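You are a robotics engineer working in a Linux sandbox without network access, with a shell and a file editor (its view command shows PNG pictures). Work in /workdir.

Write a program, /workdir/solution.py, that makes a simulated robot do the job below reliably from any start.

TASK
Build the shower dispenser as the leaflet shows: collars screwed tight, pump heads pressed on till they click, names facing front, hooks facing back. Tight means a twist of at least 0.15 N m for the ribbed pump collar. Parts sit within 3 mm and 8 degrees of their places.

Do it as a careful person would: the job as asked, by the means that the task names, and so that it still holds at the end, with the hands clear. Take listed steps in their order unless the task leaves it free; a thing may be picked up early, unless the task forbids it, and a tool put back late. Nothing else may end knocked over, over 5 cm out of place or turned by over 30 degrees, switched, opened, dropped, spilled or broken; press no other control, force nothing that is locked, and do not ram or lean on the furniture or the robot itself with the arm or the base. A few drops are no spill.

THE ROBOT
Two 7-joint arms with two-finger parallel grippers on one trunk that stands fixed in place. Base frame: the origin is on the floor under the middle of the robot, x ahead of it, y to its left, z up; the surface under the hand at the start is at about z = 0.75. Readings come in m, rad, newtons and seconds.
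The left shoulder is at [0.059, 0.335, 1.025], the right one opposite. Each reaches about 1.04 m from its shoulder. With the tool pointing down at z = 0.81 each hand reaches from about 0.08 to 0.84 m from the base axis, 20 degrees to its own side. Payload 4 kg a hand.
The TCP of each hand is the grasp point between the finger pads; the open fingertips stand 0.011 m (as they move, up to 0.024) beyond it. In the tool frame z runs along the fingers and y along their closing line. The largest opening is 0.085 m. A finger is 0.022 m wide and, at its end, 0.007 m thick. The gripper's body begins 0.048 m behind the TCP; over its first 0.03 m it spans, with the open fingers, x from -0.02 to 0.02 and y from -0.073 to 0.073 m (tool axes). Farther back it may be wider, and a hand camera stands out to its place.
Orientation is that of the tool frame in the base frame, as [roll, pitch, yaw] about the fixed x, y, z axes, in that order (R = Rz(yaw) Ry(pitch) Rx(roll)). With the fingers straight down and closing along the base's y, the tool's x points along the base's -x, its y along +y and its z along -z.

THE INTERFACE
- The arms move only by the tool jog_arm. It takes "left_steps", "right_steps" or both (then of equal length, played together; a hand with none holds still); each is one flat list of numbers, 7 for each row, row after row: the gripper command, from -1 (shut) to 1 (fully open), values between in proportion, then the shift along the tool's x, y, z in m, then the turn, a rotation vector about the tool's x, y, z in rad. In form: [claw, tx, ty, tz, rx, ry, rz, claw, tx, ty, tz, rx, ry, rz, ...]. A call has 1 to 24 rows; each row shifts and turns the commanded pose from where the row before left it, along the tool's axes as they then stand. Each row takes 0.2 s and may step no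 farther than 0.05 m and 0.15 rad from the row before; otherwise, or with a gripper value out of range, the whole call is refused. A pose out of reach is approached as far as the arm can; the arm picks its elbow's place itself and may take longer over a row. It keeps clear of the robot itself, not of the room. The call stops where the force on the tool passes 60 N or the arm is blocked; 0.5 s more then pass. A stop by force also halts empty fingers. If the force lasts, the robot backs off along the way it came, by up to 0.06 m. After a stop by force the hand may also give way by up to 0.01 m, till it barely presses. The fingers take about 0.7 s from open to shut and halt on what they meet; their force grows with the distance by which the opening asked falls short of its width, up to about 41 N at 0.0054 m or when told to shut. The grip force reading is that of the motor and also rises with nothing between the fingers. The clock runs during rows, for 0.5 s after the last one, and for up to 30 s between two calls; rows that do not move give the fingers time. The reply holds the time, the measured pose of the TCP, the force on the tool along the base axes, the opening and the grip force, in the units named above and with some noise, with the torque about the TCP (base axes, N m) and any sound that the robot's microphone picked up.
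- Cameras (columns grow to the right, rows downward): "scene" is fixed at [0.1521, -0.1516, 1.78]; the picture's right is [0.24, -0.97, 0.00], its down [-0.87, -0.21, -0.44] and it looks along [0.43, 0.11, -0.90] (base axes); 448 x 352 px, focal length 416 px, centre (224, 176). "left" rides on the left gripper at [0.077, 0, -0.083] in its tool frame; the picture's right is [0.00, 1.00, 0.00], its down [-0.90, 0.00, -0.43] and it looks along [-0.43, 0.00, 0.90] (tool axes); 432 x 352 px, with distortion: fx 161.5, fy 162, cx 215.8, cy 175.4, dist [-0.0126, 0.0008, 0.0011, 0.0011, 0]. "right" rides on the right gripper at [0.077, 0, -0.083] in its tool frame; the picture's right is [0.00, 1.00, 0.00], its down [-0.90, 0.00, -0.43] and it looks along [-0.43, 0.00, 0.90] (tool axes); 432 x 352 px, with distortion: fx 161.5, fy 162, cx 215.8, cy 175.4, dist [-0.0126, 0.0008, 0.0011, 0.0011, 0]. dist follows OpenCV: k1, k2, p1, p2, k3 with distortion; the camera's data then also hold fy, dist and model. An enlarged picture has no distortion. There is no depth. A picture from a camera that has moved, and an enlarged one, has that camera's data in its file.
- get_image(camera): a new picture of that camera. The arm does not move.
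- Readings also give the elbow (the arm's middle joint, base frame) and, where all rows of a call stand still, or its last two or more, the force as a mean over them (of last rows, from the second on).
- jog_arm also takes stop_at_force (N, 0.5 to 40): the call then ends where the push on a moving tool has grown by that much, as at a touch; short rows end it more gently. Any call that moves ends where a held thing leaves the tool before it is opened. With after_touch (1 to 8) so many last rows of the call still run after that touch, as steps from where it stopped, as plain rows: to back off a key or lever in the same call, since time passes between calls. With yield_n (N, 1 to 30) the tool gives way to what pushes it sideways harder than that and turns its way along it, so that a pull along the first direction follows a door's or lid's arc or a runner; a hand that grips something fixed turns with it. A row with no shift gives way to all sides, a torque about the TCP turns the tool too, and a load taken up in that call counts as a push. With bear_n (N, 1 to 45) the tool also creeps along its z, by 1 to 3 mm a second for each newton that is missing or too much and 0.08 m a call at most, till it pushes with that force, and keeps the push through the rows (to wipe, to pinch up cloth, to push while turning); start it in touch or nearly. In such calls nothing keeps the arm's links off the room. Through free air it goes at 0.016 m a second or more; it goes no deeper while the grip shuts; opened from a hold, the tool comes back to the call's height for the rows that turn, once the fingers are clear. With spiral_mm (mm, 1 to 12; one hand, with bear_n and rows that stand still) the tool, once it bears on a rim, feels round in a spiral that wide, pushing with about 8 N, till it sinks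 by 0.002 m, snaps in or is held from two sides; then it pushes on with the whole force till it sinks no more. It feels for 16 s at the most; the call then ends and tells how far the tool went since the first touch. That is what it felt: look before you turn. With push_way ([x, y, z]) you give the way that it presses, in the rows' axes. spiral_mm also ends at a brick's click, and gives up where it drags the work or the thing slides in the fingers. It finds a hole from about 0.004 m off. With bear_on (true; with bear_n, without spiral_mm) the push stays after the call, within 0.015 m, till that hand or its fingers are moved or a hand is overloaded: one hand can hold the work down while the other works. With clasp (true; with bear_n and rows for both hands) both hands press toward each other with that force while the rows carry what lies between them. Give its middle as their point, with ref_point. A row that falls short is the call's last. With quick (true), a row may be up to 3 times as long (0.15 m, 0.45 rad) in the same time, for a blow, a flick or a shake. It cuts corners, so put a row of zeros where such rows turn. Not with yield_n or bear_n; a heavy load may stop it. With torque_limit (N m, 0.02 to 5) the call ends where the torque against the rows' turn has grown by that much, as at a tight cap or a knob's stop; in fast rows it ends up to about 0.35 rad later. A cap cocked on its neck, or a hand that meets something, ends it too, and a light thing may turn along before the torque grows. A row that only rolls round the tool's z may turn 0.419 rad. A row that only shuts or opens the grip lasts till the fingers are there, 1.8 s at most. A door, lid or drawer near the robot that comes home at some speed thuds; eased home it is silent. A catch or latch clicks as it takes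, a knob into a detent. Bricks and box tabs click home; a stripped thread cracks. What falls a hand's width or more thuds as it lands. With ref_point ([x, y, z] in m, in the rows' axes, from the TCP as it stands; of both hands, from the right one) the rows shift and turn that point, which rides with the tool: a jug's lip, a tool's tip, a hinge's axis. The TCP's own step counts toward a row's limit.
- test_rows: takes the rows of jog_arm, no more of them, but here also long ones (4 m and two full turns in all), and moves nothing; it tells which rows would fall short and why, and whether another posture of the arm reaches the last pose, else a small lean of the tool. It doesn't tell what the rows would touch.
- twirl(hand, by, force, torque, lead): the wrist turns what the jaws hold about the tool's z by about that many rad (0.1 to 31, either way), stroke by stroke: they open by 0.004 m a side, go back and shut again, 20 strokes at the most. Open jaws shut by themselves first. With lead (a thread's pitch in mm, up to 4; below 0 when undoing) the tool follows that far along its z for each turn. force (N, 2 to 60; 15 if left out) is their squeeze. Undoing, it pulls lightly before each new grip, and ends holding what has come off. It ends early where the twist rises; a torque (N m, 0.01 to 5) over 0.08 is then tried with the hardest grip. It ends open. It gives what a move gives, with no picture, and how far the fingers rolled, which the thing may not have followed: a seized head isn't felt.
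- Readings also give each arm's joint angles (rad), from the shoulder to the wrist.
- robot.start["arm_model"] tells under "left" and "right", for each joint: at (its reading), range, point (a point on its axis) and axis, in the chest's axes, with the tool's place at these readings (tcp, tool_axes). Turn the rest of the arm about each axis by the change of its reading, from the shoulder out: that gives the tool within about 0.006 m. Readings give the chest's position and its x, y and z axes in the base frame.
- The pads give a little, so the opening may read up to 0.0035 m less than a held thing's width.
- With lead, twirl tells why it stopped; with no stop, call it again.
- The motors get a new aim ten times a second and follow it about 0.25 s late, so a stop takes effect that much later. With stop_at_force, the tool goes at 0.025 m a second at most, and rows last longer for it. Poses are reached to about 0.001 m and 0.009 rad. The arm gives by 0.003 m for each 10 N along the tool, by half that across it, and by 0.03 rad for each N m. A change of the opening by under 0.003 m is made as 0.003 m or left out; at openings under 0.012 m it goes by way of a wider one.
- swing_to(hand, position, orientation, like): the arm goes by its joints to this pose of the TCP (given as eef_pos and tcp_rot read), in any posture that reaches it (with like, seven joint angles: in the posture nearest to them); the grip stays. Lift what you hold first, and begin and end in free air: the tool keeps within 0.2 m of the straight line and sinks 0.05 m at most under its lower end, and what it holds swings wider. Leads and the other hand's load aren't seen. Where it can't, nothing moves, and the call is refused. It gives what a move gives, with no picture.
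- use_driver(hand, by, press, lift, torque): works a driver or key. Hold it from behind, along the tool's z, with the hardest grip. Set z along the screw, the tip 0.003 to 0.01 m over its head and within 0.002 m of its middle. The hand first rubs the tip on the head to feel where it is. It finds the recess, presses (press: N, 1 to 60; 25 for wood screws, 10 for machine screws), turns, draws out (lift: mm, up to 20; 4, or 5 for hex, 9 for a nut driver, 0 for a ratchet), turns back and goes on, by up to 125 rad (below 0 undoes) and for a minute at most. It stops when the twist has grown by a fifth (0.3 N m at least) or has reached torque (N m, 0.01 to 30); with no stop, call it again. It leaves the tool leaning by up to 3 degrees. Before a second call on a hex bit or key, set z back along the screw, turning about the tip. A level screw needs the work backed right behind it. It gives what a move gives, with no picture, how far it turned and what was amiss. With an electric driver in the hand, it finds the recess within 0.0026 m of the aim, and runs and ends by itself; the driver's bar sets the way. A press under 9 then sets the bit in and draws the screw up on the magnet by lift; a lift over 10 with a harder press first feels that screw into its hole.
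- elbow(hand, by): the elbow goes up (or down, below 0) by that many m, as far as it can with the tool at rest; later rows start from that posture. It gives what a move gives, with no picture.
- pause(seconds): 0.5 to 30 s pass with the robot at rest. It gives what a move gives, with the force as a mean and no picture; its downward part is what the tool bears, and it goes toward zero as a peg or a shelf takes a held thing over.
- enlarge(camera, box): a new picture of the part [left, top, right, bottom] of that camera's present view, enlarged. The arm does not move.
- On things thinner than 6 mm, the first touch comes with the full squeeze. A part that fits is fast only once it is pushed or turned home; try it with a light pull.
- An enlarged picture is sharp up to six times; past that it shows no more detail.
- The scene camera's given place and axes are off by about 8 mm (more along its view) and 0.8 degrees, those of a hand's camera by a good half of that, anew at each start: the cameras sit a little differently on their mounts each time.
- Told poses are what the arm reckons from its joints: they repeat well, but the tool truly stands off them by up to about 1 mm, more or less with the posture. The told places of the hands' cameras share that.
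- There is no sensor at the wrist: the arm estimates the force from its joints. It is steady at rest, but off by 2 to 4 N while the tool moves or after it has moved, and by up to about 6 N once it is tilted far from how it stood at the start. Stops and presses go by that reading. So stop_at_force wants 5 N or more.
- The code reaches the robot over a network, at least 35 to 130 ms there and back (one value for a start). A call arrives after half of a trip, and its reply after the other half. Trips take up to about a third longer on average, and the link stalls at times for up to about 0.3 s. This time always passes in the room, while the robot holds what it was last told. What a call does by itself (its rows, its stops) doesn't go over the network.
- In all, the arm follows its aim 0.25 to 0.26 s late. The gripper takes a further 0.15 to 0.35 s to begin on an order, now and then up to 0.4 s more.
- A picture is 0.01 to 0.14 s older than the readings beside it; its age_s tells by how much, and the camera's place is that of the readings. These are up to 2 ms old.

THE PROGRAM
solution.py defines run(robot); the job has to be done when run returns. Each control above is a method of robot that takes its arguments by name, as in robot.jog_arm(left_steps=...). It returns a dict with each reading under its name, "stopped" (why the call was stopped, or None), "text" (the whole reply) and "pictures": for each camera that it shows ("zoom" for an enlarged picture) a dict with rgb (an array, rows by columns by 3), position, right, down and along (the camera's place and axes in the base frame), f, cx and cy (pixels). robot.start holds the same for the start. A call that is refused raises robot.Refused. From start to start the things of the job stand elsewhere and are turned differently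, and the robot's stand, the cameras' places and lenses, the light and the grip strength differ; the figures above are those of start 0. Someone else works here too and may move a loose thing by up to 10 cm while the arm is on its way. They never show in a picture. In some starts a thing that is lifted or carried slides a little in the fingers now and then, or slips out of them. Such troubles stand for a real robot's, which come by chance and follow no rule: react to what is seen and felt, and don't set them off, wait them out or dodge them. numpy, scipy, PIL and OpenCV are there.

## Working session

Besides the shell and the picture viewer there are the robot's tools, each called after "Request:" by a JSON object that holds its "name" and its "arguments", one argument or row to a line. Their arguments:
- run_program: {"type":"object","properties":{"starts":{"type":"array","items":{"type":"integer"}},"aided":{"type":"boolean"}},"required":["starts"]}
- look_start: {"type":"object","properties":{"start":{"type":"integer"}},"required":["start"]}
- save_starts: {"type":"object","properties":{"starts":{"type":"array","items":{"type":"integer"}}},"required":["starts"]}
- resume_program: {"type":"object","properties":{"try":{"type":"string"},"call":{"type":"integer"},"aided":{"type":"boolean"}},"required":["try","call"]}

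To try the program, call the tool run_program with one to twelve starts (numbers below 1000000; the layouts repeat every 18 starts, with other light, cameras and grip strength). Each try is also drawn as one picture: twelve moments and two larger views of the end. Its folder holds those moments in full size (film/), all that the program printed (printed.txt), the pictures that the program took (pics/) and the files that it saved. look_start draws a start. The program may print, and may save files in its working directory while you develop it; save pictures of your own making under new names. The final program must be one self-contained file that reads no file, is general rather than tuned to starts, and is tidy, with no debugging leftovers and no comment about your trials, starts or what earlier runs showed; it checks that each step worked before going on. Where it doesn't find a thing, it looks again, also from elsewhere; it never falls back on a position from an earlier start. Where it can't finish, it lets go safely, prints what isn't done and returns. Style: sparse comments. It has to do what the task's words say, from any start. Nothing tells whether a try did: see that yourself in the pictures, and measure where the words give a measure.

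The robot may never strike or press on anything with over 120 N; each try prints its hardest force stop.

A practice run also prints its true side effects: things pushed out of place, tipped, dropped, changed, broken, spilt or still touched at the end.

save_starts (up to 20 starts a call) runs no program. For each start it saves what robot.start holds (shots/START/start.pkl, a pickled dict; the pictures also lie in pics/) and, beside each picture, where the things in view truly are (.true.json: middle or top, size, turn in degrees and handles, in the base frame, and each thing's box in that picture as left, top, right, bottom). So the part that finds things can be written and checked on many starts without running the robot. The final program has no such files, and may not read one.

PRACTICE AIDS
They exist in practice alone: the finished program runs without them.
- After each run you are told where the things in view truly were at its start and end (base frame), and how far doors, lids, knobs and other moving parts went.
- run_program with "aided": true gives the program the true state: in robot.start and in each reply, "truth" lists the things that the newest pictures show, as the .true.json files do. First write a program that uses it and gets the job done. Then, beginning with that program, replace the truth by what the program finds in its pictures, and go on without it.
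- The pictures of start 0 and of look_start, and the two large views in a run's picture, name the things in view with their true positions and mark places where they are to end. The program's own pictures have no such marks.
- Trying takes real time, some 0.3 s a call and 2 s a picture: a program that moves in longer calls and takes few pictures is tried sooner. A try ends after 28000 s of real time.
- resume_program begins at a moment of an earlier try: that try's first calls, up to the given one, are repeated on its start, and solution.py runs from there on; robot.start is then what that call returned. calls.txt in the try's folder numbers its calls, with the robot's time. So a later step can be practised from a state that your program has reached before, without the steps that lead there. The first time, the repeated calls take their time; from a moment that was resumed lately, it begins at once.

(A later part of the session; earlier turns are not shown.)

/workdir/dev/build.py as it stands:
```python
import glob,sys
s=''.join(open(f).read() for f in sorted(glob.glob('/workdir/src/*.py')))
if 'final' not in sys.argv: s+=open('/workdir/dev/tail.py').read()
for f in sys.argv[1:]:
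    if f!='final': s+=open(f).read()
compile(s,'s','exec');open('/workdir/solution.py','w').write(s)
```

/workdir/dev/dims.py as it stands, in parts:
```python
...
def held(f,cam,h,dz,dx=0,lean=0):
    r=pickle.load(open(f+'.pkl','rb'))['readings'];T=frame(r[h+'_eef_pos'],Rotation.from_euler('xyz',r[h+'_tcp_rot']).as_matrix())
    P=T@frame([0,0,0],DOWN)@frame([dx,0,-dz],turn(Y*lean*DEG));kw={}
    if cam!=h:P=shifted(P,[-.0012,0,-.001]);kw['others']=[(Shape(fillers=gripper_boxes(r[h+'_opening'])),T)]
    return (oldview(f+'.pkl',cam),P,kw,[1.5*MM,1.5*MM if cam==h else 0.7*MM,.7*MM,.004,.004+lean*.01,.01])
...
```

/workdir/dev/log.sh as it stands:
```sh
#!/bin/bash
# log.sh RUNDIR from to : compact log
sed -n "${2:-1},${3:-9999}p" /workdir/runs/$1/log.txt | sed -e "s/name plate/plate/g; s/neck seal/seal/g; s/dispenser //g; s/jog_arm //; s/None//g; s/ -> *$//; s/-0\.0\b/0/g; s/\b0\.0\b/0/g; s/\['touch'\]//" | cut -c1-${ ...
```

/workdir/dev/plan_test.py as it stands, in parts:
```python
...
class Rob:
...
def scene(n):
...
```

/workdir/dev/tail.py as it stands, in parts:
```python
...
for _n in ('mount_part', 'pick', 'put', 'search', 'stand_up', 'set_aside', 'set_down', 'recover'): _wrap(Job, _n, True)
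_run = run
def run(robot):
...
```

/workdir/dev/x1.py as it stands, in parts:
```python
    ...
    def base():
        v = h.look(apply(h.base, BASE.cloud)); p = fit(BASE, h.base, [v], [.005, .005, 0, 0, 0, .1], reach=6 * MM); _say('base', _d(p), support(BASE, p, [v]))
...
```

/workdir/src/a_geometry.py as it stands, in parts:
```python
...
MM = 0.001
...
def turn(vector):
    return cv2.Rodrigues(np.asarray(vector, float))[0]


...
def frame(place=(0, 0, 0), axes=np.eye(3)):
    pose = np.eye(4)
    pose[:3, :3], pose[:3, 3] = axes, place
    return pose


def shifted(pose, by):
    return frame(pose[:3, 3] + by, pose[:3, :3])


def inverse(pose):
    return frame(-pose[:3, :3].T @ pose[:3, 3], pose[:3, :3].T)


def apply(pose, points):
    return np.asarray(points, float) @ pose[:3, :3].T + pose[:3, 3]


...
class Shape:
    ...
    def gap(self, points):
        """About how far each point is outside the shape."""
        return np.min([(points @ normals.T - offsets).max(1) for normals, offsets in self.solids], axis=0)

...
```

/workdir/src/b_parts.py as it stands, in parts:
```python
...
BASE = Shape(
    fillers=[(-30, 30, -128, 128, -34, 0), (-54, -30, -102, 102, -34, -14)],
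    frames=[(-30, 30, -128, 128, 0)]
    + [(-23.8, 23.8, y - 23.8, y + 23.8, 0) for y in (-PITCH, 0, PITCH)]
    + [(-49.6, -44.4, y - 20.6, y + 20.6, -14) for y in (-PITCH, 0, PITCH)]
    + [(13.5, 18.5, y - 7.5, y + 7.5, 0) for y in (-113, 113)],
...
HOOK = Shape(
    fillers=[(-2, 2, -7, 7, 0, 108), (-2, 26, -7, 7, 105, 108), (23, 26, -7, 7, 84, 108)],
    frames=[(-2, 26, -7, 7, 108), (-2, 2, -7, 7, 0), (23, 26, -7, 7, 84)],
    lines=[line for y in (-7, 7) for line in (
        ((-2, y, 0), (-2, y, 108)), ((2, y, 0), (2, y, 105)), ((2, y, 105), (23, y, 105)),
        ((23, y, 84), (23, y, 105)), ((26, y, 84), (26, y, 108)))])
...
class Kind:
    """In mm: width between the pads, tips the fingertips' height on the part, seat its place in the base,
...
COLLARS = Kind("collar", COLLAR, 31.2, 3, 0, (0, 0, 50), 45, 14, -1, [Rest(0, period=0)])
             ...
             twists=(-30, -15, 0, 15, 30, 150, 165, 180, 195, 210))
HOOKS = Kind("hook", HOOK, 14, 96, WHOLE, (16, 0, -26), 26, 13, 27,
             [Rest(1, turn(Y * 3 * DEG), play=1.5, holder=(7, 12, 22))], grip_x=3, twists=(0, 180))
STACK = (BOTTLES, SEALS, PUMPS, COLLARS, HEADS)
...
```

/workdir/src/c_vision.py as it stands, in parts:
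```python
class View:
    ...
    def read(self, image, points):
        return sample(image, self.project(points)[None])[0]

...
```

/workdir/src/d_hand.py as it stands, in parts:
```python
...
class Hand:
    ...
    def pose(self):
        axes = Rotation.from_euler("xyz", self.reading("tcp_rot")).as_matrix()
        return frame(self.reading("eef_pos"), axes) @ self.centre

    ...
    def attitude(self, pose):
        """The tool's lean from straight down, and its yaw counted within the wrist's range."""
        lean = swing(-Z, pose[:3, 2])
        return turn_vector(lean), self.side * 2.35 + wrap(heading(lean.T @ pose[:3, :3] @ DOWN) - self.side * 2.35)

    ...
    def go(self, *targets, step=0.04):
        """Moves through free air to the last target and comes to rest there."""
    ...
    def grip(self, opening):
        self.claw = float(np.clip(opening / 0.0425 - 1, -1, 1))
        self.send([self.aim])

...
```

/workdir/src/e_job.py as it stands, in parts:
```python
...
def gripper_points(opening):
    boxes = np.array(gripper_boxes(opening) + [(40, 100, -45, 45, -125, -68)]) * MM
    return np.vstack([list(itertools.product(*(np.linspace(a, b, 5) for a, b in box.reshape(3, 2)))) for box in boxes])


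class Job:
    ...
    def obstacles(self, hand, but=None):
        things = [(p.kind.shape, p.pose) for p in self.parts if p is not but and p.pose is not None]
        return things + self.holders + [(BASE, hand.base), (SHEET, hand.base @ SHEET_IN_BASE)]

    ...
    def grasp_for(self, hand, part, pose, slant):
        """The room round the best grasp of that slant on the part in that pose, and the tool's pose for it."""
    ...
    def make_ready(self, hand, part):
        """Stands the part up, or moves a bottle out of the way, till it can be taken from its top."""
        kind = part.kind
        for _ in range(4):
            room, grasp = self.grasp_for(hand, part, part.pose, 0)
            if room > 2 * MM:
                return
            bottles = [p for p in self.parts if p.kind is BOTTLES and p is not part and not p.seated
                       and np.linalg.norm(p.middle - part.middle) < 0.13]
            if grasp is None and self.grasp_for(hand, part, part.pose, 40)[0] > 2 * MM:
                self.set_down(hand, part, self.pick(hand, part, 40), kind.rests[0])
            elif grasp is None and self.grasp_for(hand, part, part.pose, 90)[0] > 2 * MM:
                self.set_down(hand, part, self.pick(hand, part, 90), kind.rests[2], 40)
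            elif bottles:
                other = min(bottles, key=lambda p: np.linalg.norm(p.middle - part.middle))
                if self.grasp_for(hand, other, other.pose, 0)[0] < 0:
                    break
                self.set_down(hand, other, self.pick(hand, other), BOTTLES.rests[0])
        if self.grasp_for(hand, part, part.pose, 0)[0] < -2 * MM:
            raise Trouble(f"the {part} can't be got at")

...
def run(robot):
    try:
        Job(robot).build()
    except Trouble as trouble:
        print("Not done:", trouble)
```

View /workdir/tmp/a.png

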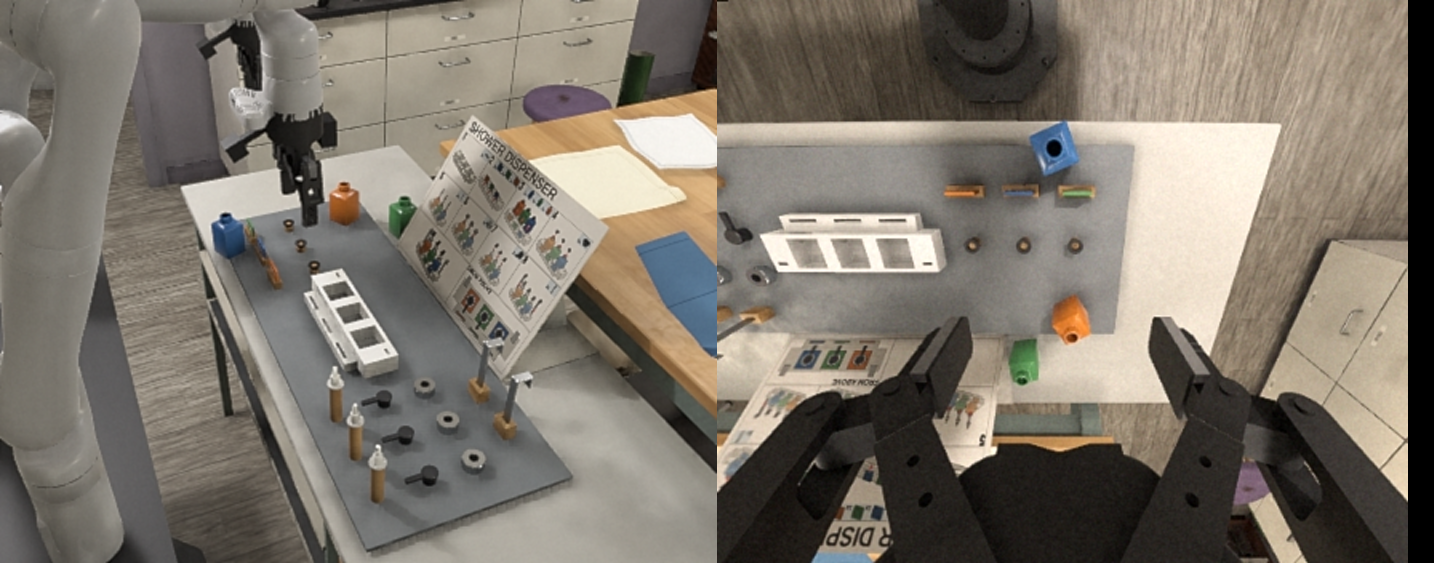

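```bash
cd /workdir && python3 - <<'E'
import re
p='src/e_job.py';s=open(p).read()
s=s.replace('''            if grasp is None and self.grasp_for(hand, part, part.pose, 40)[0] > 2 * MM:''','''            if self.grasp_for(hand, part, part.pose, 40)[0] > 2 * MM:''')
open(p,'w').write(s)
E
cat > dev/mock.py <<'E'
# kinematic mock: checks control flow, row limits and clearances with vision replaced by the truth
_me=__name__;__name__='x'
exec(open('/workdir/dev/plan_test.py').read())
import copy
class Mock:
    class Refused(Exception): pass
    def __init__(s,n):
        s.w=scene(n);s.r=dict(Rob(n).start);s.r.pop('pictures',None);s.start=dict(s.r);s.calls=0;s.pics=0;s.held={};s.worst={};s.where='';s.rows=0
        s.T={h:frame(s.r[h+'_eef_pos'],Rotation.from_euler('xyz',s.r[h+'_tcp_rot']).as_matrix()) for h in('left','right')};s.open={'left':.085,'right':.085};s.spin=0
    def contact(s,h):
        if h in s.held:
            p,hold=s.held[h];P=s.T[h]@hold;b=apply(inverse(s.w.left.base),P[:3,3])
            if abs(b[1])<.125 and abs(b[0])<.06: return b[2]<p.kind.seat[2]+(.008 if p.kind is COLLARS else 0)
            return apply(P,p.kind.shape.cloud)[:,2].min()<.7605
        if s.open[h]<.005:
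            tip=s.T[h][:3,3]-Z*.024
            return tip[2]<.794 or any(p.kind.shape.gap(apply(inverse(p.pose),tip[None]))<0 for p in s.w.parts)
    def jog_arm(s,left_steps=None,right_steps=None,**o):
        h='left' if left_steps else 'right';rows=np.reshape(left_steps or right_steps,(-1,7));s.calls+=1;stop=None;s.r['heard']=''
        assert len(rows)<=24
        for r in rows:
            s.rows+=1
            assert np.linalg.norm(r[1:4])<=.05 and (np.linalg.norm(r[4:])<=.15 or np.linalg.norm(r[1:6])<1e-6 and abs(r[6])<=.419),r
            want=(r[0]+1)*.0425;T=s.T[h]
            if h in s.held and want>s.open[h]: del s.held[h];s.spin=0 if s.spin>15.7 else s.spin
            if h not in s.held:
                s.open[h]=want
                if want<.003:
                    for p in s.w.parts:
                        if p.kind.shape.gap(apply(inverse(p.pose),apply(T,[[0,0,z] for z in (0,.01,.015,.02)]))).min()<0: s.held[h]=(p,inverse(T)@p.pose);s.open[h]=p.kind.width
            if 'torque_limit' in o:
                s.spin+=r[6]
                if s.spin>15.7: stop='torque';break
            for k in range(8):
                s.T[h]=s.T[h]@frame(r[1:4]/8 if not r[4:].any() else 0*X) 
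                if 'stop_at_force' in o and np.linalg.norm(r[4:])<1e-6:
                    s.T[h]=shifted(T,T[:3,:3]@r[1:4]*(k+1)/8)
                    if s.contact(h): stop='touch';s.r['heard']='snap' if o['stop_at_force']>20 else '';break
            if not stop: s.T[h]=T@frame(r[1:4],turn(r[4:]))
            pts=apply(s.T[h],gripper_points(s.open[h]))
            if h in s.held:
                p,hold=s.held[h];p.pose=s.T[h]@hold
                if 'stop_at_force' not in o and 'bear_n' not in o and not s.where.startswith(('lower','pick','screw')): pts=np.vstack([pts,p.cloud])
            s.w.holders=[]
            for q,(sh,at) in zip([str(p) for p in s.w.parts]+['base','sheet'],s.w.obstacles(s.w.left)):
                if h in s.held and at is s.held[h][0].pose: continue
                g=sh.gap(apply(inverse(at),pts)).min();key=(s.where,q.split()[-1]);s.worst[key]=min(s.worst.get(key,1),g)
            if stop:break
        for h in s.T:
            s.r[h+'_eef_pos']=s.T[h][:3,3].copy();s.r[h+'_tcp_rot']=Rotation.from_matrix(s.T[h][:3,:3]).as_euler('xyz');s.r[h+'_opening']=s.open[h]
            H=s.w.left if h=='left' else s.w.right;s.r[h+'_joint angles']=[0]*6+[2.5-H.side*H.attitude(s.T[h])[1]]
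        return dict(s.r,stopped=stop,text='')
    def pause(s,seconds): return dict(s.r,stopped=None,text='')
    def enlarge(s,camera,box):
        s.pics+=1;C=s.T[camera]@Hand.CAMERA
        return dict(s.r,pictures=dict(zoom=dict(rgb=np.random.randint(90,110,(88,108,3),np.uint8),position=C[:3,3],right=C[:3,0],down=C[:3,1],along=C[:3,2],f=40,cx=54,cy=44)))
def fit(shape,pose,*a,**k): return M.w.left.base.copy() if shape is BASE else pose
def support(*a,**k): return .8
def colour_share(*a,**k): return 1
def candidates(*a,**k): return [(1,M.w.left.base.copy())]
def held_pose(kind,hold,view): return hold,.8
def spot(kind,level,views,low,high,colour=None,*a,**k): return [copy.copy(p) for p in M.w.parts if p.kind is kind and p.colour==colour and abs(p.pose[1,3]-M.w.left.base[1,3])>.12]
Job.read_leaflet=lambda s,h:('orange','green','blue')
def tag(n):
    f=getattr(Job,n)
    def w(s,*a,**k):
        old=M.where;M.where=n+' '+''.join(x.kind.name.split()[-1] for x in a if isinstance(x,Part))
        try:return f(s,*a,**k)
        finally:M.where=old
    setattr(Job,n,w)
for n in('travel','pick','put','lower_in','screw','press','set_down','calibrate'):tag(n)
for n in map(int,sys.argv[1:]):
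    M=Mock(n);run(M)
    print(n,'calls',M.calls,'rows',M.rows,'pics',M.pics,{' / '.join(k):round(v*1000) for k,v in M.worst.items() if v<(.012 if k[0].startswith('trav') else .002)})
E
timeout 550 python3 dev/mock.py 11 6
```

```text
11 calls 355 rows 2764 pics 135 {'travel  / bottle': 10, 'travel  / sheet': 8, 'calibrate  / base': 0, 'lower_in seal / bottle': 0, 'press seal / seal': 0, 'pick pump / pump': 2, 'put pump / pump': 1, 'put hook / head': 2}
6 calls 355 rows 2779 pics 135 {'calibrate  / base': 0, 'lower_in seal / bottle': 0, 'press seal / seal': 0, 'pick pump / pump': 2, 'put pump / pump': 1, 'put hook / head': 2}
```

```bash
cd /workdir && grep -o '"name": "hanging hook"[^}]*}' shots/11/pics/000_scene.true.json | head -2; python3 - <<'E'
p='src/b_parts.py';s=open(p).read()
s=s.replace('HOOKS = Kind("hook", HOOK, 14, 96,','HOOKS = Kind("hook", HOOK, 28, 90,').replace('grip_x=3, twists=(0, 180))','grip_x=12, twists=(90, 270))')
open(p,'w').write(s)
p='dev/tail.py';s=open(p).read()
s=s.replace('_run = run','''_mp = Job.mount_part
def _mount_part(self, hand, *a, **k):
    try: _mp(self, hand, *a, **k)
    except Trouble as e:
        print('DEV skip', e); hand.aim = hand.pose; hand.grip(hand.opening + .012); hand.go(shifted(hand.aim, .09 * Z))
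        self.parts = [p for p in self.parts if p.pose is not None]
Job.mount_part = _mount_part
_run = run''')
open(p,'w').write(s)
E
timeout 550 python3 dev/mock.py 0 10 17; python3 dev/build.py
```

```text
"name": "hanging hook", "centre": [0.679, -0.305, 0.814], "size": [0.014, 0.028, 0.108], "yaw": -90.0, "tilt": 3, "foot_top_z": [0.76, 0.869], "box": [298, 211, 315, 243]}
"name": "hanging hook", "centre": [0.679, -0.385, 0.814], "size": [0.014, 0.028, 0.108], "yaw": -90.0, "tilt": 3, "foot_top_z": [0.76, 0.869], "box": [314, 232, 333, 265]}
the hook isn't gripped
the hook isn't gripped
the hook isn't gripped
the hook isn't gripped
the hook isn't gripped
the hook isn't gripped
0 calls 420 rows 3173 pics 182 {'calibrate  / base': 0, 'lower_in seal / bottle': 0, 'press seal / seal': 0, 'pick pump / pump': 2, 'put pump / pump': 1, 'pick hook / hook': -2}
the hook isn't gripped
the hook isn't gripped
the hook isn't gripped
the hook isn't gripped
the hook isn't gripped
the hook isn't gripped
10 calls 432 rows 3284 pics 185 {'calibrate  / base': 0, 'lower_in seal / bottle': 0, 'press seal / seal': 0, 'pick pump / pump': 2, 'put pump / pump': 1, 'pick hook / hook': -2}
the hook isn't gripped
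the hook isn't gripped
the hook isn't gripped
the hook isn't gripped
the hook isn't gripped
the hook isn't gripped
17 calls 420 rows 3172 pics 182 {'travel  / bottle': 10, 'calibrate  / base': 0, 'lower_in seal / bottle': 0, 'press seal / seal': 0, 'pick pump / pump': 2, 'put pump / pump': 1, 'pick hook / hook': -2}
```

```bash
cd /workdir && sed -i 's/for z in (0,.01,.015,.02)/for z in np.arange(0,.021,.002)/' dev/mock.py && timeout 550 python3 dev/mock.py 0
```

```text
0 calls 341 rows 2676 pics 132 {'calibrate  / base': 0, 'lower_in seal / bottle': 0, 'press seal / seal': 0, 'pick pump / pump': 2, 'put pump / pump': 1}
```

Request:
{"name": "run_program", "arguments": {
  "starts": [36,24,28,29,37,21],
  "aided": true
}}

```text
start 36: the program ran to its end; ended at 57 s after 42 calls; force stops 0; side effects: none; picture: runs/014_start36/film.png
truly, at the start (base frame, m): orange dispenser bottle middle [0.606, 0.144, 0.803], turned -130.0 degrees; neck seal middle [0.535, 0.215, 0.775], turned -90.0 degrees; dispenser pump middle [0.44, -0.315, 0.814], turned -90.0 degrees; orange name plate middle [0.455, 0.055, 0.78], turned -90.0 degrees; green dispenser bottle middle [0.594, 0.059, 0.803], turned 144.0 degrees; neck seal middle [0.535, 0.135, 0.775], turned -90.0 degrees; dispenser pump middle [0.44, -0.395, 0.814], turned -90.0 degrees; green name plate middle [0.455, 0.215, 0.78], turned -90.0 degrees; blue dispenser bottle middle [0.689, 0.312, 0.8], turned -139.0 degrees; neck seal middle [0.535, 0.055, 0.775], turned -90.0 degrees; dispenser pump middle [0.44, -0.475, 0.814], turned -90.0 degrees; blue name plate middle [0.455, 0.135, 0.78], turned -90.0 degrees; hanging hook middle [0.679, -0.355, 0.814], turned -90.0 degrees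; hanging hook middle [0.68, -0.435, 0.814], turned -90.0 degrees; ribbed pump collar middle [0.59, -0.315, 0.769], turned -90.0 degrees; pump head middle [0.507, -0.315, 0.77], turned -90.0 degrees
truly, at the end (base frame, m): orange dispenser bottle middle [0.606, 0.144, 0.803], turned -130.0 degrees; neck seal middle [0.535, 0.215, 0.775], turned -90.0 degrees; dispenser pump middle [0.44, -0.315, 0.814], turned -90.0 degrees; orange name plate middle [0.455, 0.055, 0.78], turned -90.0 degrees; green dispenser bottle middle [0.594, 0.059, 0.803], turned 144.0 degrees; neck seal middle [0.535, 0.135, 0.775], turned -90.0 degrees; green name plate middle [0.455, 0.215, 0.78], turned -90.0 degrees; blue dispenser bottle middle [0.689, 0.312, 0.8], turned -139.0 degrees; neck seal middle [0.535, 0.055, 0.775], turned -90.0 degrees; dispenser pump middle [0.44, -0.475, 0.814], turned -90.0 degrees; blue name plate middle [0.455, 0.135, 0.78], turned -90.0 degrees; hanging hook middle [0.679, -0.355, 0.814], turned -90.0 degrees; hanging hook middle [0.68, -0.435, 0.814], turned -90.0 degrees; ribbed pump collar middle [0.59, -0.315, 0.769], turned -90.0 degrees; pump head middle [0.507, -0.315, 0.77], turned -90.0 degrees; ribbed pump collar middle [0.59, -0.395, 0.769], turned -90.0 degrees
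Not done: the right arm can't reach its place
real 55 cpu 3

start 24: the program ran to its end; ended at 63 s after 42 calls; force stops 0; side effects: none; picture: runs/014_start24/film.png
truly, at the start (base frame, m): orange dispenser bottle middle [0.656, 0.353, 0.773], turned 118.0 degrees; neck seal middle [0.535, 0.215, 0.775], turned -90.0 degrees; dispenser pump middle [0.44, -0.315, 0.814], turned -90.0 degrees; orange name plate middle [0.455, 0.055, 0.78], turned -90.0 degrees; green dispenser bottle middle [0.602, 0.057, 0.803], turned 130.0 degrees; neck seal middle [0.535, 0.135, 0.775], turned -90.0 degrees; dispenser pump middle [0.44, -0.395, 0.814], turned -90.0 degrees; green name plate middle [0.455, 0.215, 0.78], turned -90.0 degrees; blue dispenser bottle middle [0.534, 0.271, 0.803], turned 81.0 degrees; neck seal middle [0.535, 0.055, 0.775], turned -90.0 degrees; dispenser pump middle [0.44, -0.475, 0.814], turned -90.0 degrees; blue name plate middle [0.455, 0.135, 0.78], turned -90.0 degrees; hanging hook middle [0.679, -0.355, 0.814], turned -90.0 degrees; hanging hook middle [0.679, -0.435, 0.814], turned -90.0 degrees; ribbed pump collar middle [0.59, -0.315, 0.769], turned -90.0 degrees; pump head middle [0.507, -0.315, 0.77], turned -90.0 degrees
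truly, at the end (base frame, m): orange dispenser bottle middle [0.656, 0.353, 0.773], turned 118.0 degrees; neck seal middle [0.535, 0.215, 0.775], turned -90.0 degrees; dispenser pump middle [0.44, -0.315, 0.814], turned -90.0 degrees; orange name plate middle [0.455, 0.055, 0.78], turned -90.0 degrees; green dispenser bottle middle [0.602, 0.057, 0.803], turned 130.0 degrees; neck seal middle [0.535, 0.135, 0.775], turned -90.0 degrees; dispenser pump middle [0.44, -0.395, 0.814], turned -90.0 degrees; green name plate middle [0.455, 0.215, 0.78], turned -90.0 degrees; blue dispenser bottle middle [0.534, 0.271, 0.803], turned 81.0 degrees; neck seal middle [0.535, 0.055, 0.775], turned -90.0 degrees; dispenser pump middle [0.44, -0.475, 0.814], turned -90.0 degrees; blue name plate middle [0.455, 0.135, 0.78], turned -90.0 degrees; hanging hook middle [0.679, -0.355, 0.814], turned -90.0 degrees; hanging hook middle [0.679, -0.435, 0.814], turned -90.0 degrees; ribbed pump collar middle [0.59, -0.315, 0.769], turned -90.0 degrees; pump head middle [0.507, -0.315, 0.77], turned -90.0 degrees
Not done: the right arm can't reach its place
real 57 cpu 2

start 28: the program ran to its end; ended at 1706 s after 1141 calls; force stops 0; side effects: none; picture: runs/014_start28/film.png
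truly, at the start (base frame, m): orange dispenser bottle middle [0.625, 0.391, 0.803], turned -110.0 degrees; neck seal middle [0.535, 0.315, 0.775], turned -90.0 degrees; dispenser pump middle [0.44, -0.215, 0.814], turned -90.0 degrees; orange name plate middle [0.455, 0.155, 0.78], turned -90.0 degrees; green dispenser bottle middle [0.595, 0.161, 0.803], turned 25.0 degrees; neck seal middle [0.535, 0.235, 0.775], turned -90.0 degrees; dispenser pump middle [0.44, -0.295, 0.814], turned -90.0 degrees; green name plate middle [0.455, 0.315, 0.78], turned -90.0 degrees; blue dispenser bottle middle [0.467, 0.387, 0.803], turned 105.0 degrees; neck seal middle [0.535, 0.155, 0.775], turned -90.0 degrees; dispenser pump middle [0.44, -0.375, 0.814], turned -90.0 degrees; blue name plate middle [0.455, 0.235, 0.78], turned -90.0 degrees; hanging hook middle [0.679, -0.255, 0.814], turned -90.0 degrees; ribbed pump collar middle [0.59, -0.215, 0.769], turned -90.0 degrees; pump head middle [0.507, -0.215, 0.77], turned -90.0 degrees; ribbed pump collar middle [0.59, -0.295, 0.769], turned -90.0 degrees
truly, at the end (base frame, m): orange dispenser bottle middle [0.544, 0.044, 0.811], turned -89.0 degrees; neck seal middle [0.543, 0.044, 0.852], turned -110.0 degrees; orange name plate middle [0.496, 0.044, 0.784], turned -89.0 degrees; green dispenser bottle middle [0.544, -0.023, 0.811], turned 0.0 degrees; neck seal middle [0.544, -0.022, 0.852], turned -79.0 degrees; dispenser pump middle [0.544, -0.022, 0.837], turned -79.0 degrees; green name plate middle [0.496, -0.024, 0.784], turned -90.0 degrees; blue dispenser bottle middle [0.545, -0.092, 0.811], turned -179.0 degrees; neck seal middle [0.545, -0.092, 0.852], turned -97.0 degrees; dispenser pump middle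 [0.544, -0.092, 0.837], turned -98.0 degrees; blue name plate middle [0.497, -0.092, 0.784], turned -89.0 degrees; hanging hook middle [0.573, 0.09, 0.821], turned -89.0 degrees; hanging hook middle [0.574, -0.136, 0.822], turned -89.0 degrees; ribbed pump collar middle [0.544, 0.044, 0.853], turned 75.0 degrees; pump head middle [0.531, 0.044, 0.897], turned -89.0 degrees; ribbed pump collar middle [0.544, -0.023, 0.853], turned 85.0 degrees
the neck seal isn't gripped
the neck seal isn't gripped
DEV skip the pump head doesn't go in
DEV skip the pump head doesn't go in
DEV skip the pump head doesn't go in
real 3048 cpu 121

start 29: the program ran to its end; ended at 1942 s after 1339 calls; force stops 0; side effects: none; picture: runs/014_start29/film.png
truly, at the start (base frame, m): orange dispenser bottle middle [0.657, 0.26, 0.803], turned -150.0 degrees; neck seal middle [0.535, 0.265, 0.775], turned -90.0 degrees; dispenser pump middle [0.44, -0.265, 0.814], turned -90.0 degrees; orange name plate middle [0.455, 0.105, 0.78], turned -90.0 degrees; green dispenser bottle middle [0.756, 0.176, 0.793], turned 98.0 degrees; neck seal middle [0.535, 0.185, 0.775], turned -90.0 degrees; dispenser pump middle [0.44, -0.345, 0.814], turned -90.0 degrees; green name plate middle [0.455, 0.265, 0.78], turned -90.0 degrees; blue dispenser bottle middle [0.402, 0.235, 0.803], turned 21.0 degrees; neck seal middle [0.535, 0.105, 0.775], turned -90.0 degrees; dispenser pump middle [0.44, -0.425, 0.814], turned -90.0 degrees; blue name plate middle [0.455, 0.185, 0.78], turned -90.0 degrees; hanging hook middle [0.679, -0.305, 0.814], turned -90.0 degrees; hanging hook middle [0.679, -0.385, 0.814], turned -90.0 degrees; ribbed pump collar middle [0.59, -0.265, 0.769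], turned -90.0 degrees; pump head middle [0.507, -0.265, 0.77], turned -90.0 degrees
truly, at the end (base frame, m): orange dispenser bottle middle [0.543, -0.006, 0.811], turned -180.0 degrees; neck seal middle [0.543, -0.006, 0.852], turned -78.0 degrees; dispenser pump middle [0.543, -0.005, 0.837], turned -78.0 degrees; orange name plate middle [0.495, -0.007, 0.784], turned -90.0 degrees; green dispenser bottle middle [0.543, -0.074, 0.811], turned -180.0 degrees; neck seal middle [0.543, -0.074, 0.852], turned -96.0 degrees; dispenser pump middle [0.544, -0.074, 0.837], turned -87.0 degrees; green name plate middle [0.496, -0.075, 0.784], turned -90.0 degrees; blue dispenser bottle middle [0.543, -0.142, 0.811], turned 0.0 degrees; neck seal middle [0.543, -0.143, 0.852], turned -110.0 degrees; dispenser pump middle [0.543, -0.142, 0.837], turned -75.0 degrees; blue name plate middle [0.495, -0.143, 0.784], turned -90.0 degrees; hanging hook middle [0.634, 0.034, 0.765], turned -96.0 degrees; hanging hook middle [0.573, -0.188, 0.821], turned -90.0 degrees; ribbed pump collar middle [0.543, -0.006, 0.853], turned 83.0 degrees; pump head middle [0.53, -0.006, 0.897], turned -90.0 degrees
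the neck seal isn't gripped
the neck seal isn't gripped
DEV skip the pump head doesn't go in
DEV skip the pump head doesn't go in
DEV skip the pump head doesn't go in
DEV skip the hook doesn't go in
real 3433 cpu 123

start 37: the program ran to its end; ended at 30 s after 17 calls; force stops 0; side effects: disp holder is still touched; picture: runs/014_start37/film.png
truly, at the start (base frame, m): orange dispenser bottle middle [0.689, 0.394, 0.803], turned 2.0 degrees; neck seal middle [0.535, 0.315, 0.775], turned -90.0 degrees; dispenser pump middle [0.44, -0.215, 0.814], turned -90.0 degrees; orange name plate middle [0.455, 0.155, 0.78], turned -90.0 degrees; green dispenser bottle middle [0.65, 0.155, 0.803], turned -90.0 degrees; neck seal middle [0.535, 0.235, 0.775], turned -90.0 degrees; dispenser pump middle [0.44, -0.295, 0.814], turned -90.0 degrees; green name plate middle [0.455, 0.315, 0.78], turned -90.0 degrees; blue dispenser bottle middle [0.623, 0.291, 0.803], turned -166.0 degrees; neck seal middle [0.535, 0.155, 0.775], turned -90.0 degrees; dispenser pump middle [0.44, -0.375, 0.814], turned -90.0 degrees; blue name plate middle [0.455, 0.235, 0.78], turned -90.0 degrees; hanging hook middle [0.679, -0.255, 0.814], turned -90.0 degrees; hanging hook middle [0.679, -0.335, 0.814], turned -90.0 degrees; ribbed pump collar middle [0.59, -0.215, 0.769], turned -90.0 degrees; pump head middle [0.507, -0.215, 0.77], turned -90.0 degrees
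truly, at the end (base frame, m): orange dispenser bottle middle [0.689, 0.394, 0.803], turned 2.0 degrees; neck seal middle [0.535, 0.315, 0.775], turned -90.0 degrees; dispenser pump middle [0.44, -0.215, 0.814], turned -90.0 degrees; orange name plate middle [0.455, 0.155, 0.78], turned -90.0 degrees; green dispenser bottle middle [0.65, 0.155, 0.803], turned -90.0 degrees; neck seal middle [0.535, 0.235, 0.775], turned -90.0 degrees; dispenser pump middle [0.44, -0.295, 0.814], turned -90.0 degrees; green name plate middle [0.455, 0.315, 0.78], turned -90.0 degrees; blue dispenser bottle middle [0.623, 0.291, 0.803], turned -166.0 degrees; neck seal middle [0.535, 0.155, 0.775], turned -90.0 degrees; dispenser pump middle [0.44, -0.375, 0.814], turned -90.0 degrees; blue name plate middle [0.455, 0.235, 0.78], turned -90.0 degrees; hanging hook middle [0.679, -0.255, 0.814], turned -90.0 degrees; hanging hook middle [0.679, -0.335, 0.814], turned -90.0 degrees; ribbed pump collar middle [0.59, -0.215, 0.769], turned -90.0 degrees; pump head middle [0.507, -0.215, 0.77], turned -90.0 degrees
Not done: the base isn't felt
real 31 cpu 2

start 21: the program ran to its end; ended at 28 s after 17 calls; force stops 0; side effects: none; picture: runs/014_start21/film.png
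truly, at the start (base frame, m): orange dispenser bottle middle [0.664, 0.327, 0.803], turned -132.0 degrees; neck seal middle [0.535, 0.365, 0.775], turned -90.0 degrees; dispenser pump middle [0.44, -0.165, 0.814], turned -90.0 degrees; orange name plate middle [0.455, 0.205, 0.78], turned -90.0 degrees; green dispenser bottle middle [0.4, 0.21, 0.803], turned 144.0 degrees; neck seal middle [0.535, 0.285, 0.775], turned -90.0 degrees; dispenser pump middle [0.44, -0.245, 0.814], turned -90.0 degrees; green name plate middle [0.455, 0.365, 0.78], turned -90.0 degrees; blue dispenser bottle middle [0.63, 0.441, 0.803], turned -85.0 degrees; neck seal middle [0.535, 0.205, 0.775], turned -90.0 degrees; dispenser pump middle [0.44, -0.325, 0.814], turned -90.0 degrees; blue name plate middle [0.455, 0.285, 0.78], turned -90.0 degrees; hanging hook middle [0.679, -0.205, 0.814], turned -90.0 degrees; hanging hook middle [0.679, -0.285, 0.814], turned -90.0 degrees; ribbed pump collar middle [0.59, -0.165, 0.769], turned -90.0 degrees; pump head middle [0.507, -0.165, 0.77], turned -90.0 degrees
truly, at the end (base frame, m): orange dispenser bottle middle [0.664, 0.327, 0.803], turned -132.0 degrees; neck seal middle [0.535, 0.365, 0.775], turned -90.0 degrees; dispenser pump middle [0.44, -0.165, 0.814], turned -90.0 degrees; orange name plate middle [0.455, 0.205, 0.78], turned -90.0 degrees; green dispenser bottle middle [0.4, 0.21, 0.803], turned 144.0 degrees; neck seal middle [0.535, 0.285, 0.775], turned -90.0 degrees; dispenser pump middle [0.44, -0.245, 0.814], turned -90.0 degrees; green name plate middle [0.455, 0.365, 0.78], turned -90.0 degrees; blue dispenser bottle middle [0.63, 0.441, 0.803], turned -85.0 degrees; neck seal middle [0.535, 0.205, 0.775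], turned -90.0 degrees; dispenser pump middle [0.44, -0.325, 0.814], turned -90.0 degrees; blue name plate middle [0.455, 0.285, 0.78], turned -90.0 degrees; hanging hook middle [0.679, -0.205, 0.814], turned -90.0 degrees; hanging hook middle [0.679, -0.285, 0.814], turned -90.0 degrees; ribbed pump collar middle [0.59, -0.165, 0.769], turned -90.0 degrees; pump head middle [0.507, -0.165, 0.77], turned -90.0 degrees
Not done: the base isn't felt
real 30 cpu 2
```

```bash
cd /workdir; for s in 36 24 37 21; do echo == $s; dev/log.sh 014_start$s 1 40 260; done
```

```text
== 36
17/7  > 5 [529.  -14.3 818.3] w0.0 F [-0.1, 0.6, 0.7] 
19/8 calibrate r
19/8 mount [-1.9  3.2 -5.  -7.1  7.5 -0.7] base [541.6 -123.3 794.5|0 0 0.1] pads 0.55
21/9 read_leaflet r -> (orange green blue)
35/15 >  [ 691.9 -617.   959.6] w85.1 F [0.6, -2.9, -0.5] ['right hand out of reach, approached as far as the arm can: row 4 (row 4: joint 4, 7 at its end (1 is at the shoulder); short by 0.009 m and 0 rad)']
37/15 >  [ 693.2 -616.   959.7] w85.1 F [0.9, -3.0, -2.3] ['right hand out of reach, approached as far as the arm can: row 1 (row 1: joint 4, 7 at its end (1 is at the shoulder); short by 0.008 m and 0 rad)']
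39/15 >  [ 694.5 -616.8  959.9] w85.1 F [0.5, -2.9, -1.6] ['right hand out of reach, approached as far as the arm can: row 1 (row 1: joint 4, 7 at its end (1 is at the shoulder); short by 0.007 m and 0 rad)']
41/15 >  [ 695.7 -615.8  960. ] w85.1 F [-0.5, -2.0, -0.7] ['right hand out of reach, approached as far as the arm can: row 1 (row 1: joint 4, 7 at its end (1 is at the shoulder); short by 0.006 m and 0.017 rad)']
== 24
17/7  > 5 [528.8 -13.8 818.1] w0.0 F [-0.2, -1.5, 0.7] 
19/8 calibrate r
19/8 mount [-2.   3.2  6.4 -0.2  0.   1.1] base [541.0 -124.0 794.3|0 0 0.1] pads 0.82
21/9 read_leaflet r -> (orange green blue)
35/15 >  [ 692.7 -617.7  960.1] w85.3 F [-0.7, -0.7, 0] ['right hand out of reach, approached as far as the arm can: row 4 (row 4: joint 4, 7 at its end (1 is at the shoulder); short by 0.009 m and 0 rad)']
37/15 >  [ 693.4 -617.   959.6] w85.3 F [-0.6, -1.0, 0.2] ['right hand out of reach, approached as far as the arm can: row 1 (row 1: joint 4, 7 at its end (1 is at the shoulder); short by 0.007 m and 0 rad)']
39/15 >  [ 693.5 -617.1  959.6] w85.3 F [-0.7, -0.9, 0.2] ['right hand out of reach, approached as far as the arm can: row 1 (row 1: joint 4, 7 at its end (1 is at the shoulder); short by 0.007 m and 0.017 rad)']
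41/15 >  [ 694.7 -616.4  959.7] w85.3 F [-0.9, -0.8, 0.2] ['right hand out of reach, approached as far as the arm can: row 1 (row 1: joint 4, 7 at its end (1 is at the shoulder); short by 0.006 m and 0.017 rad)']
== 37
17/7  !! calibrate the base isn't felt
== 21
17/7  !! calibrate the base isn't felt
```

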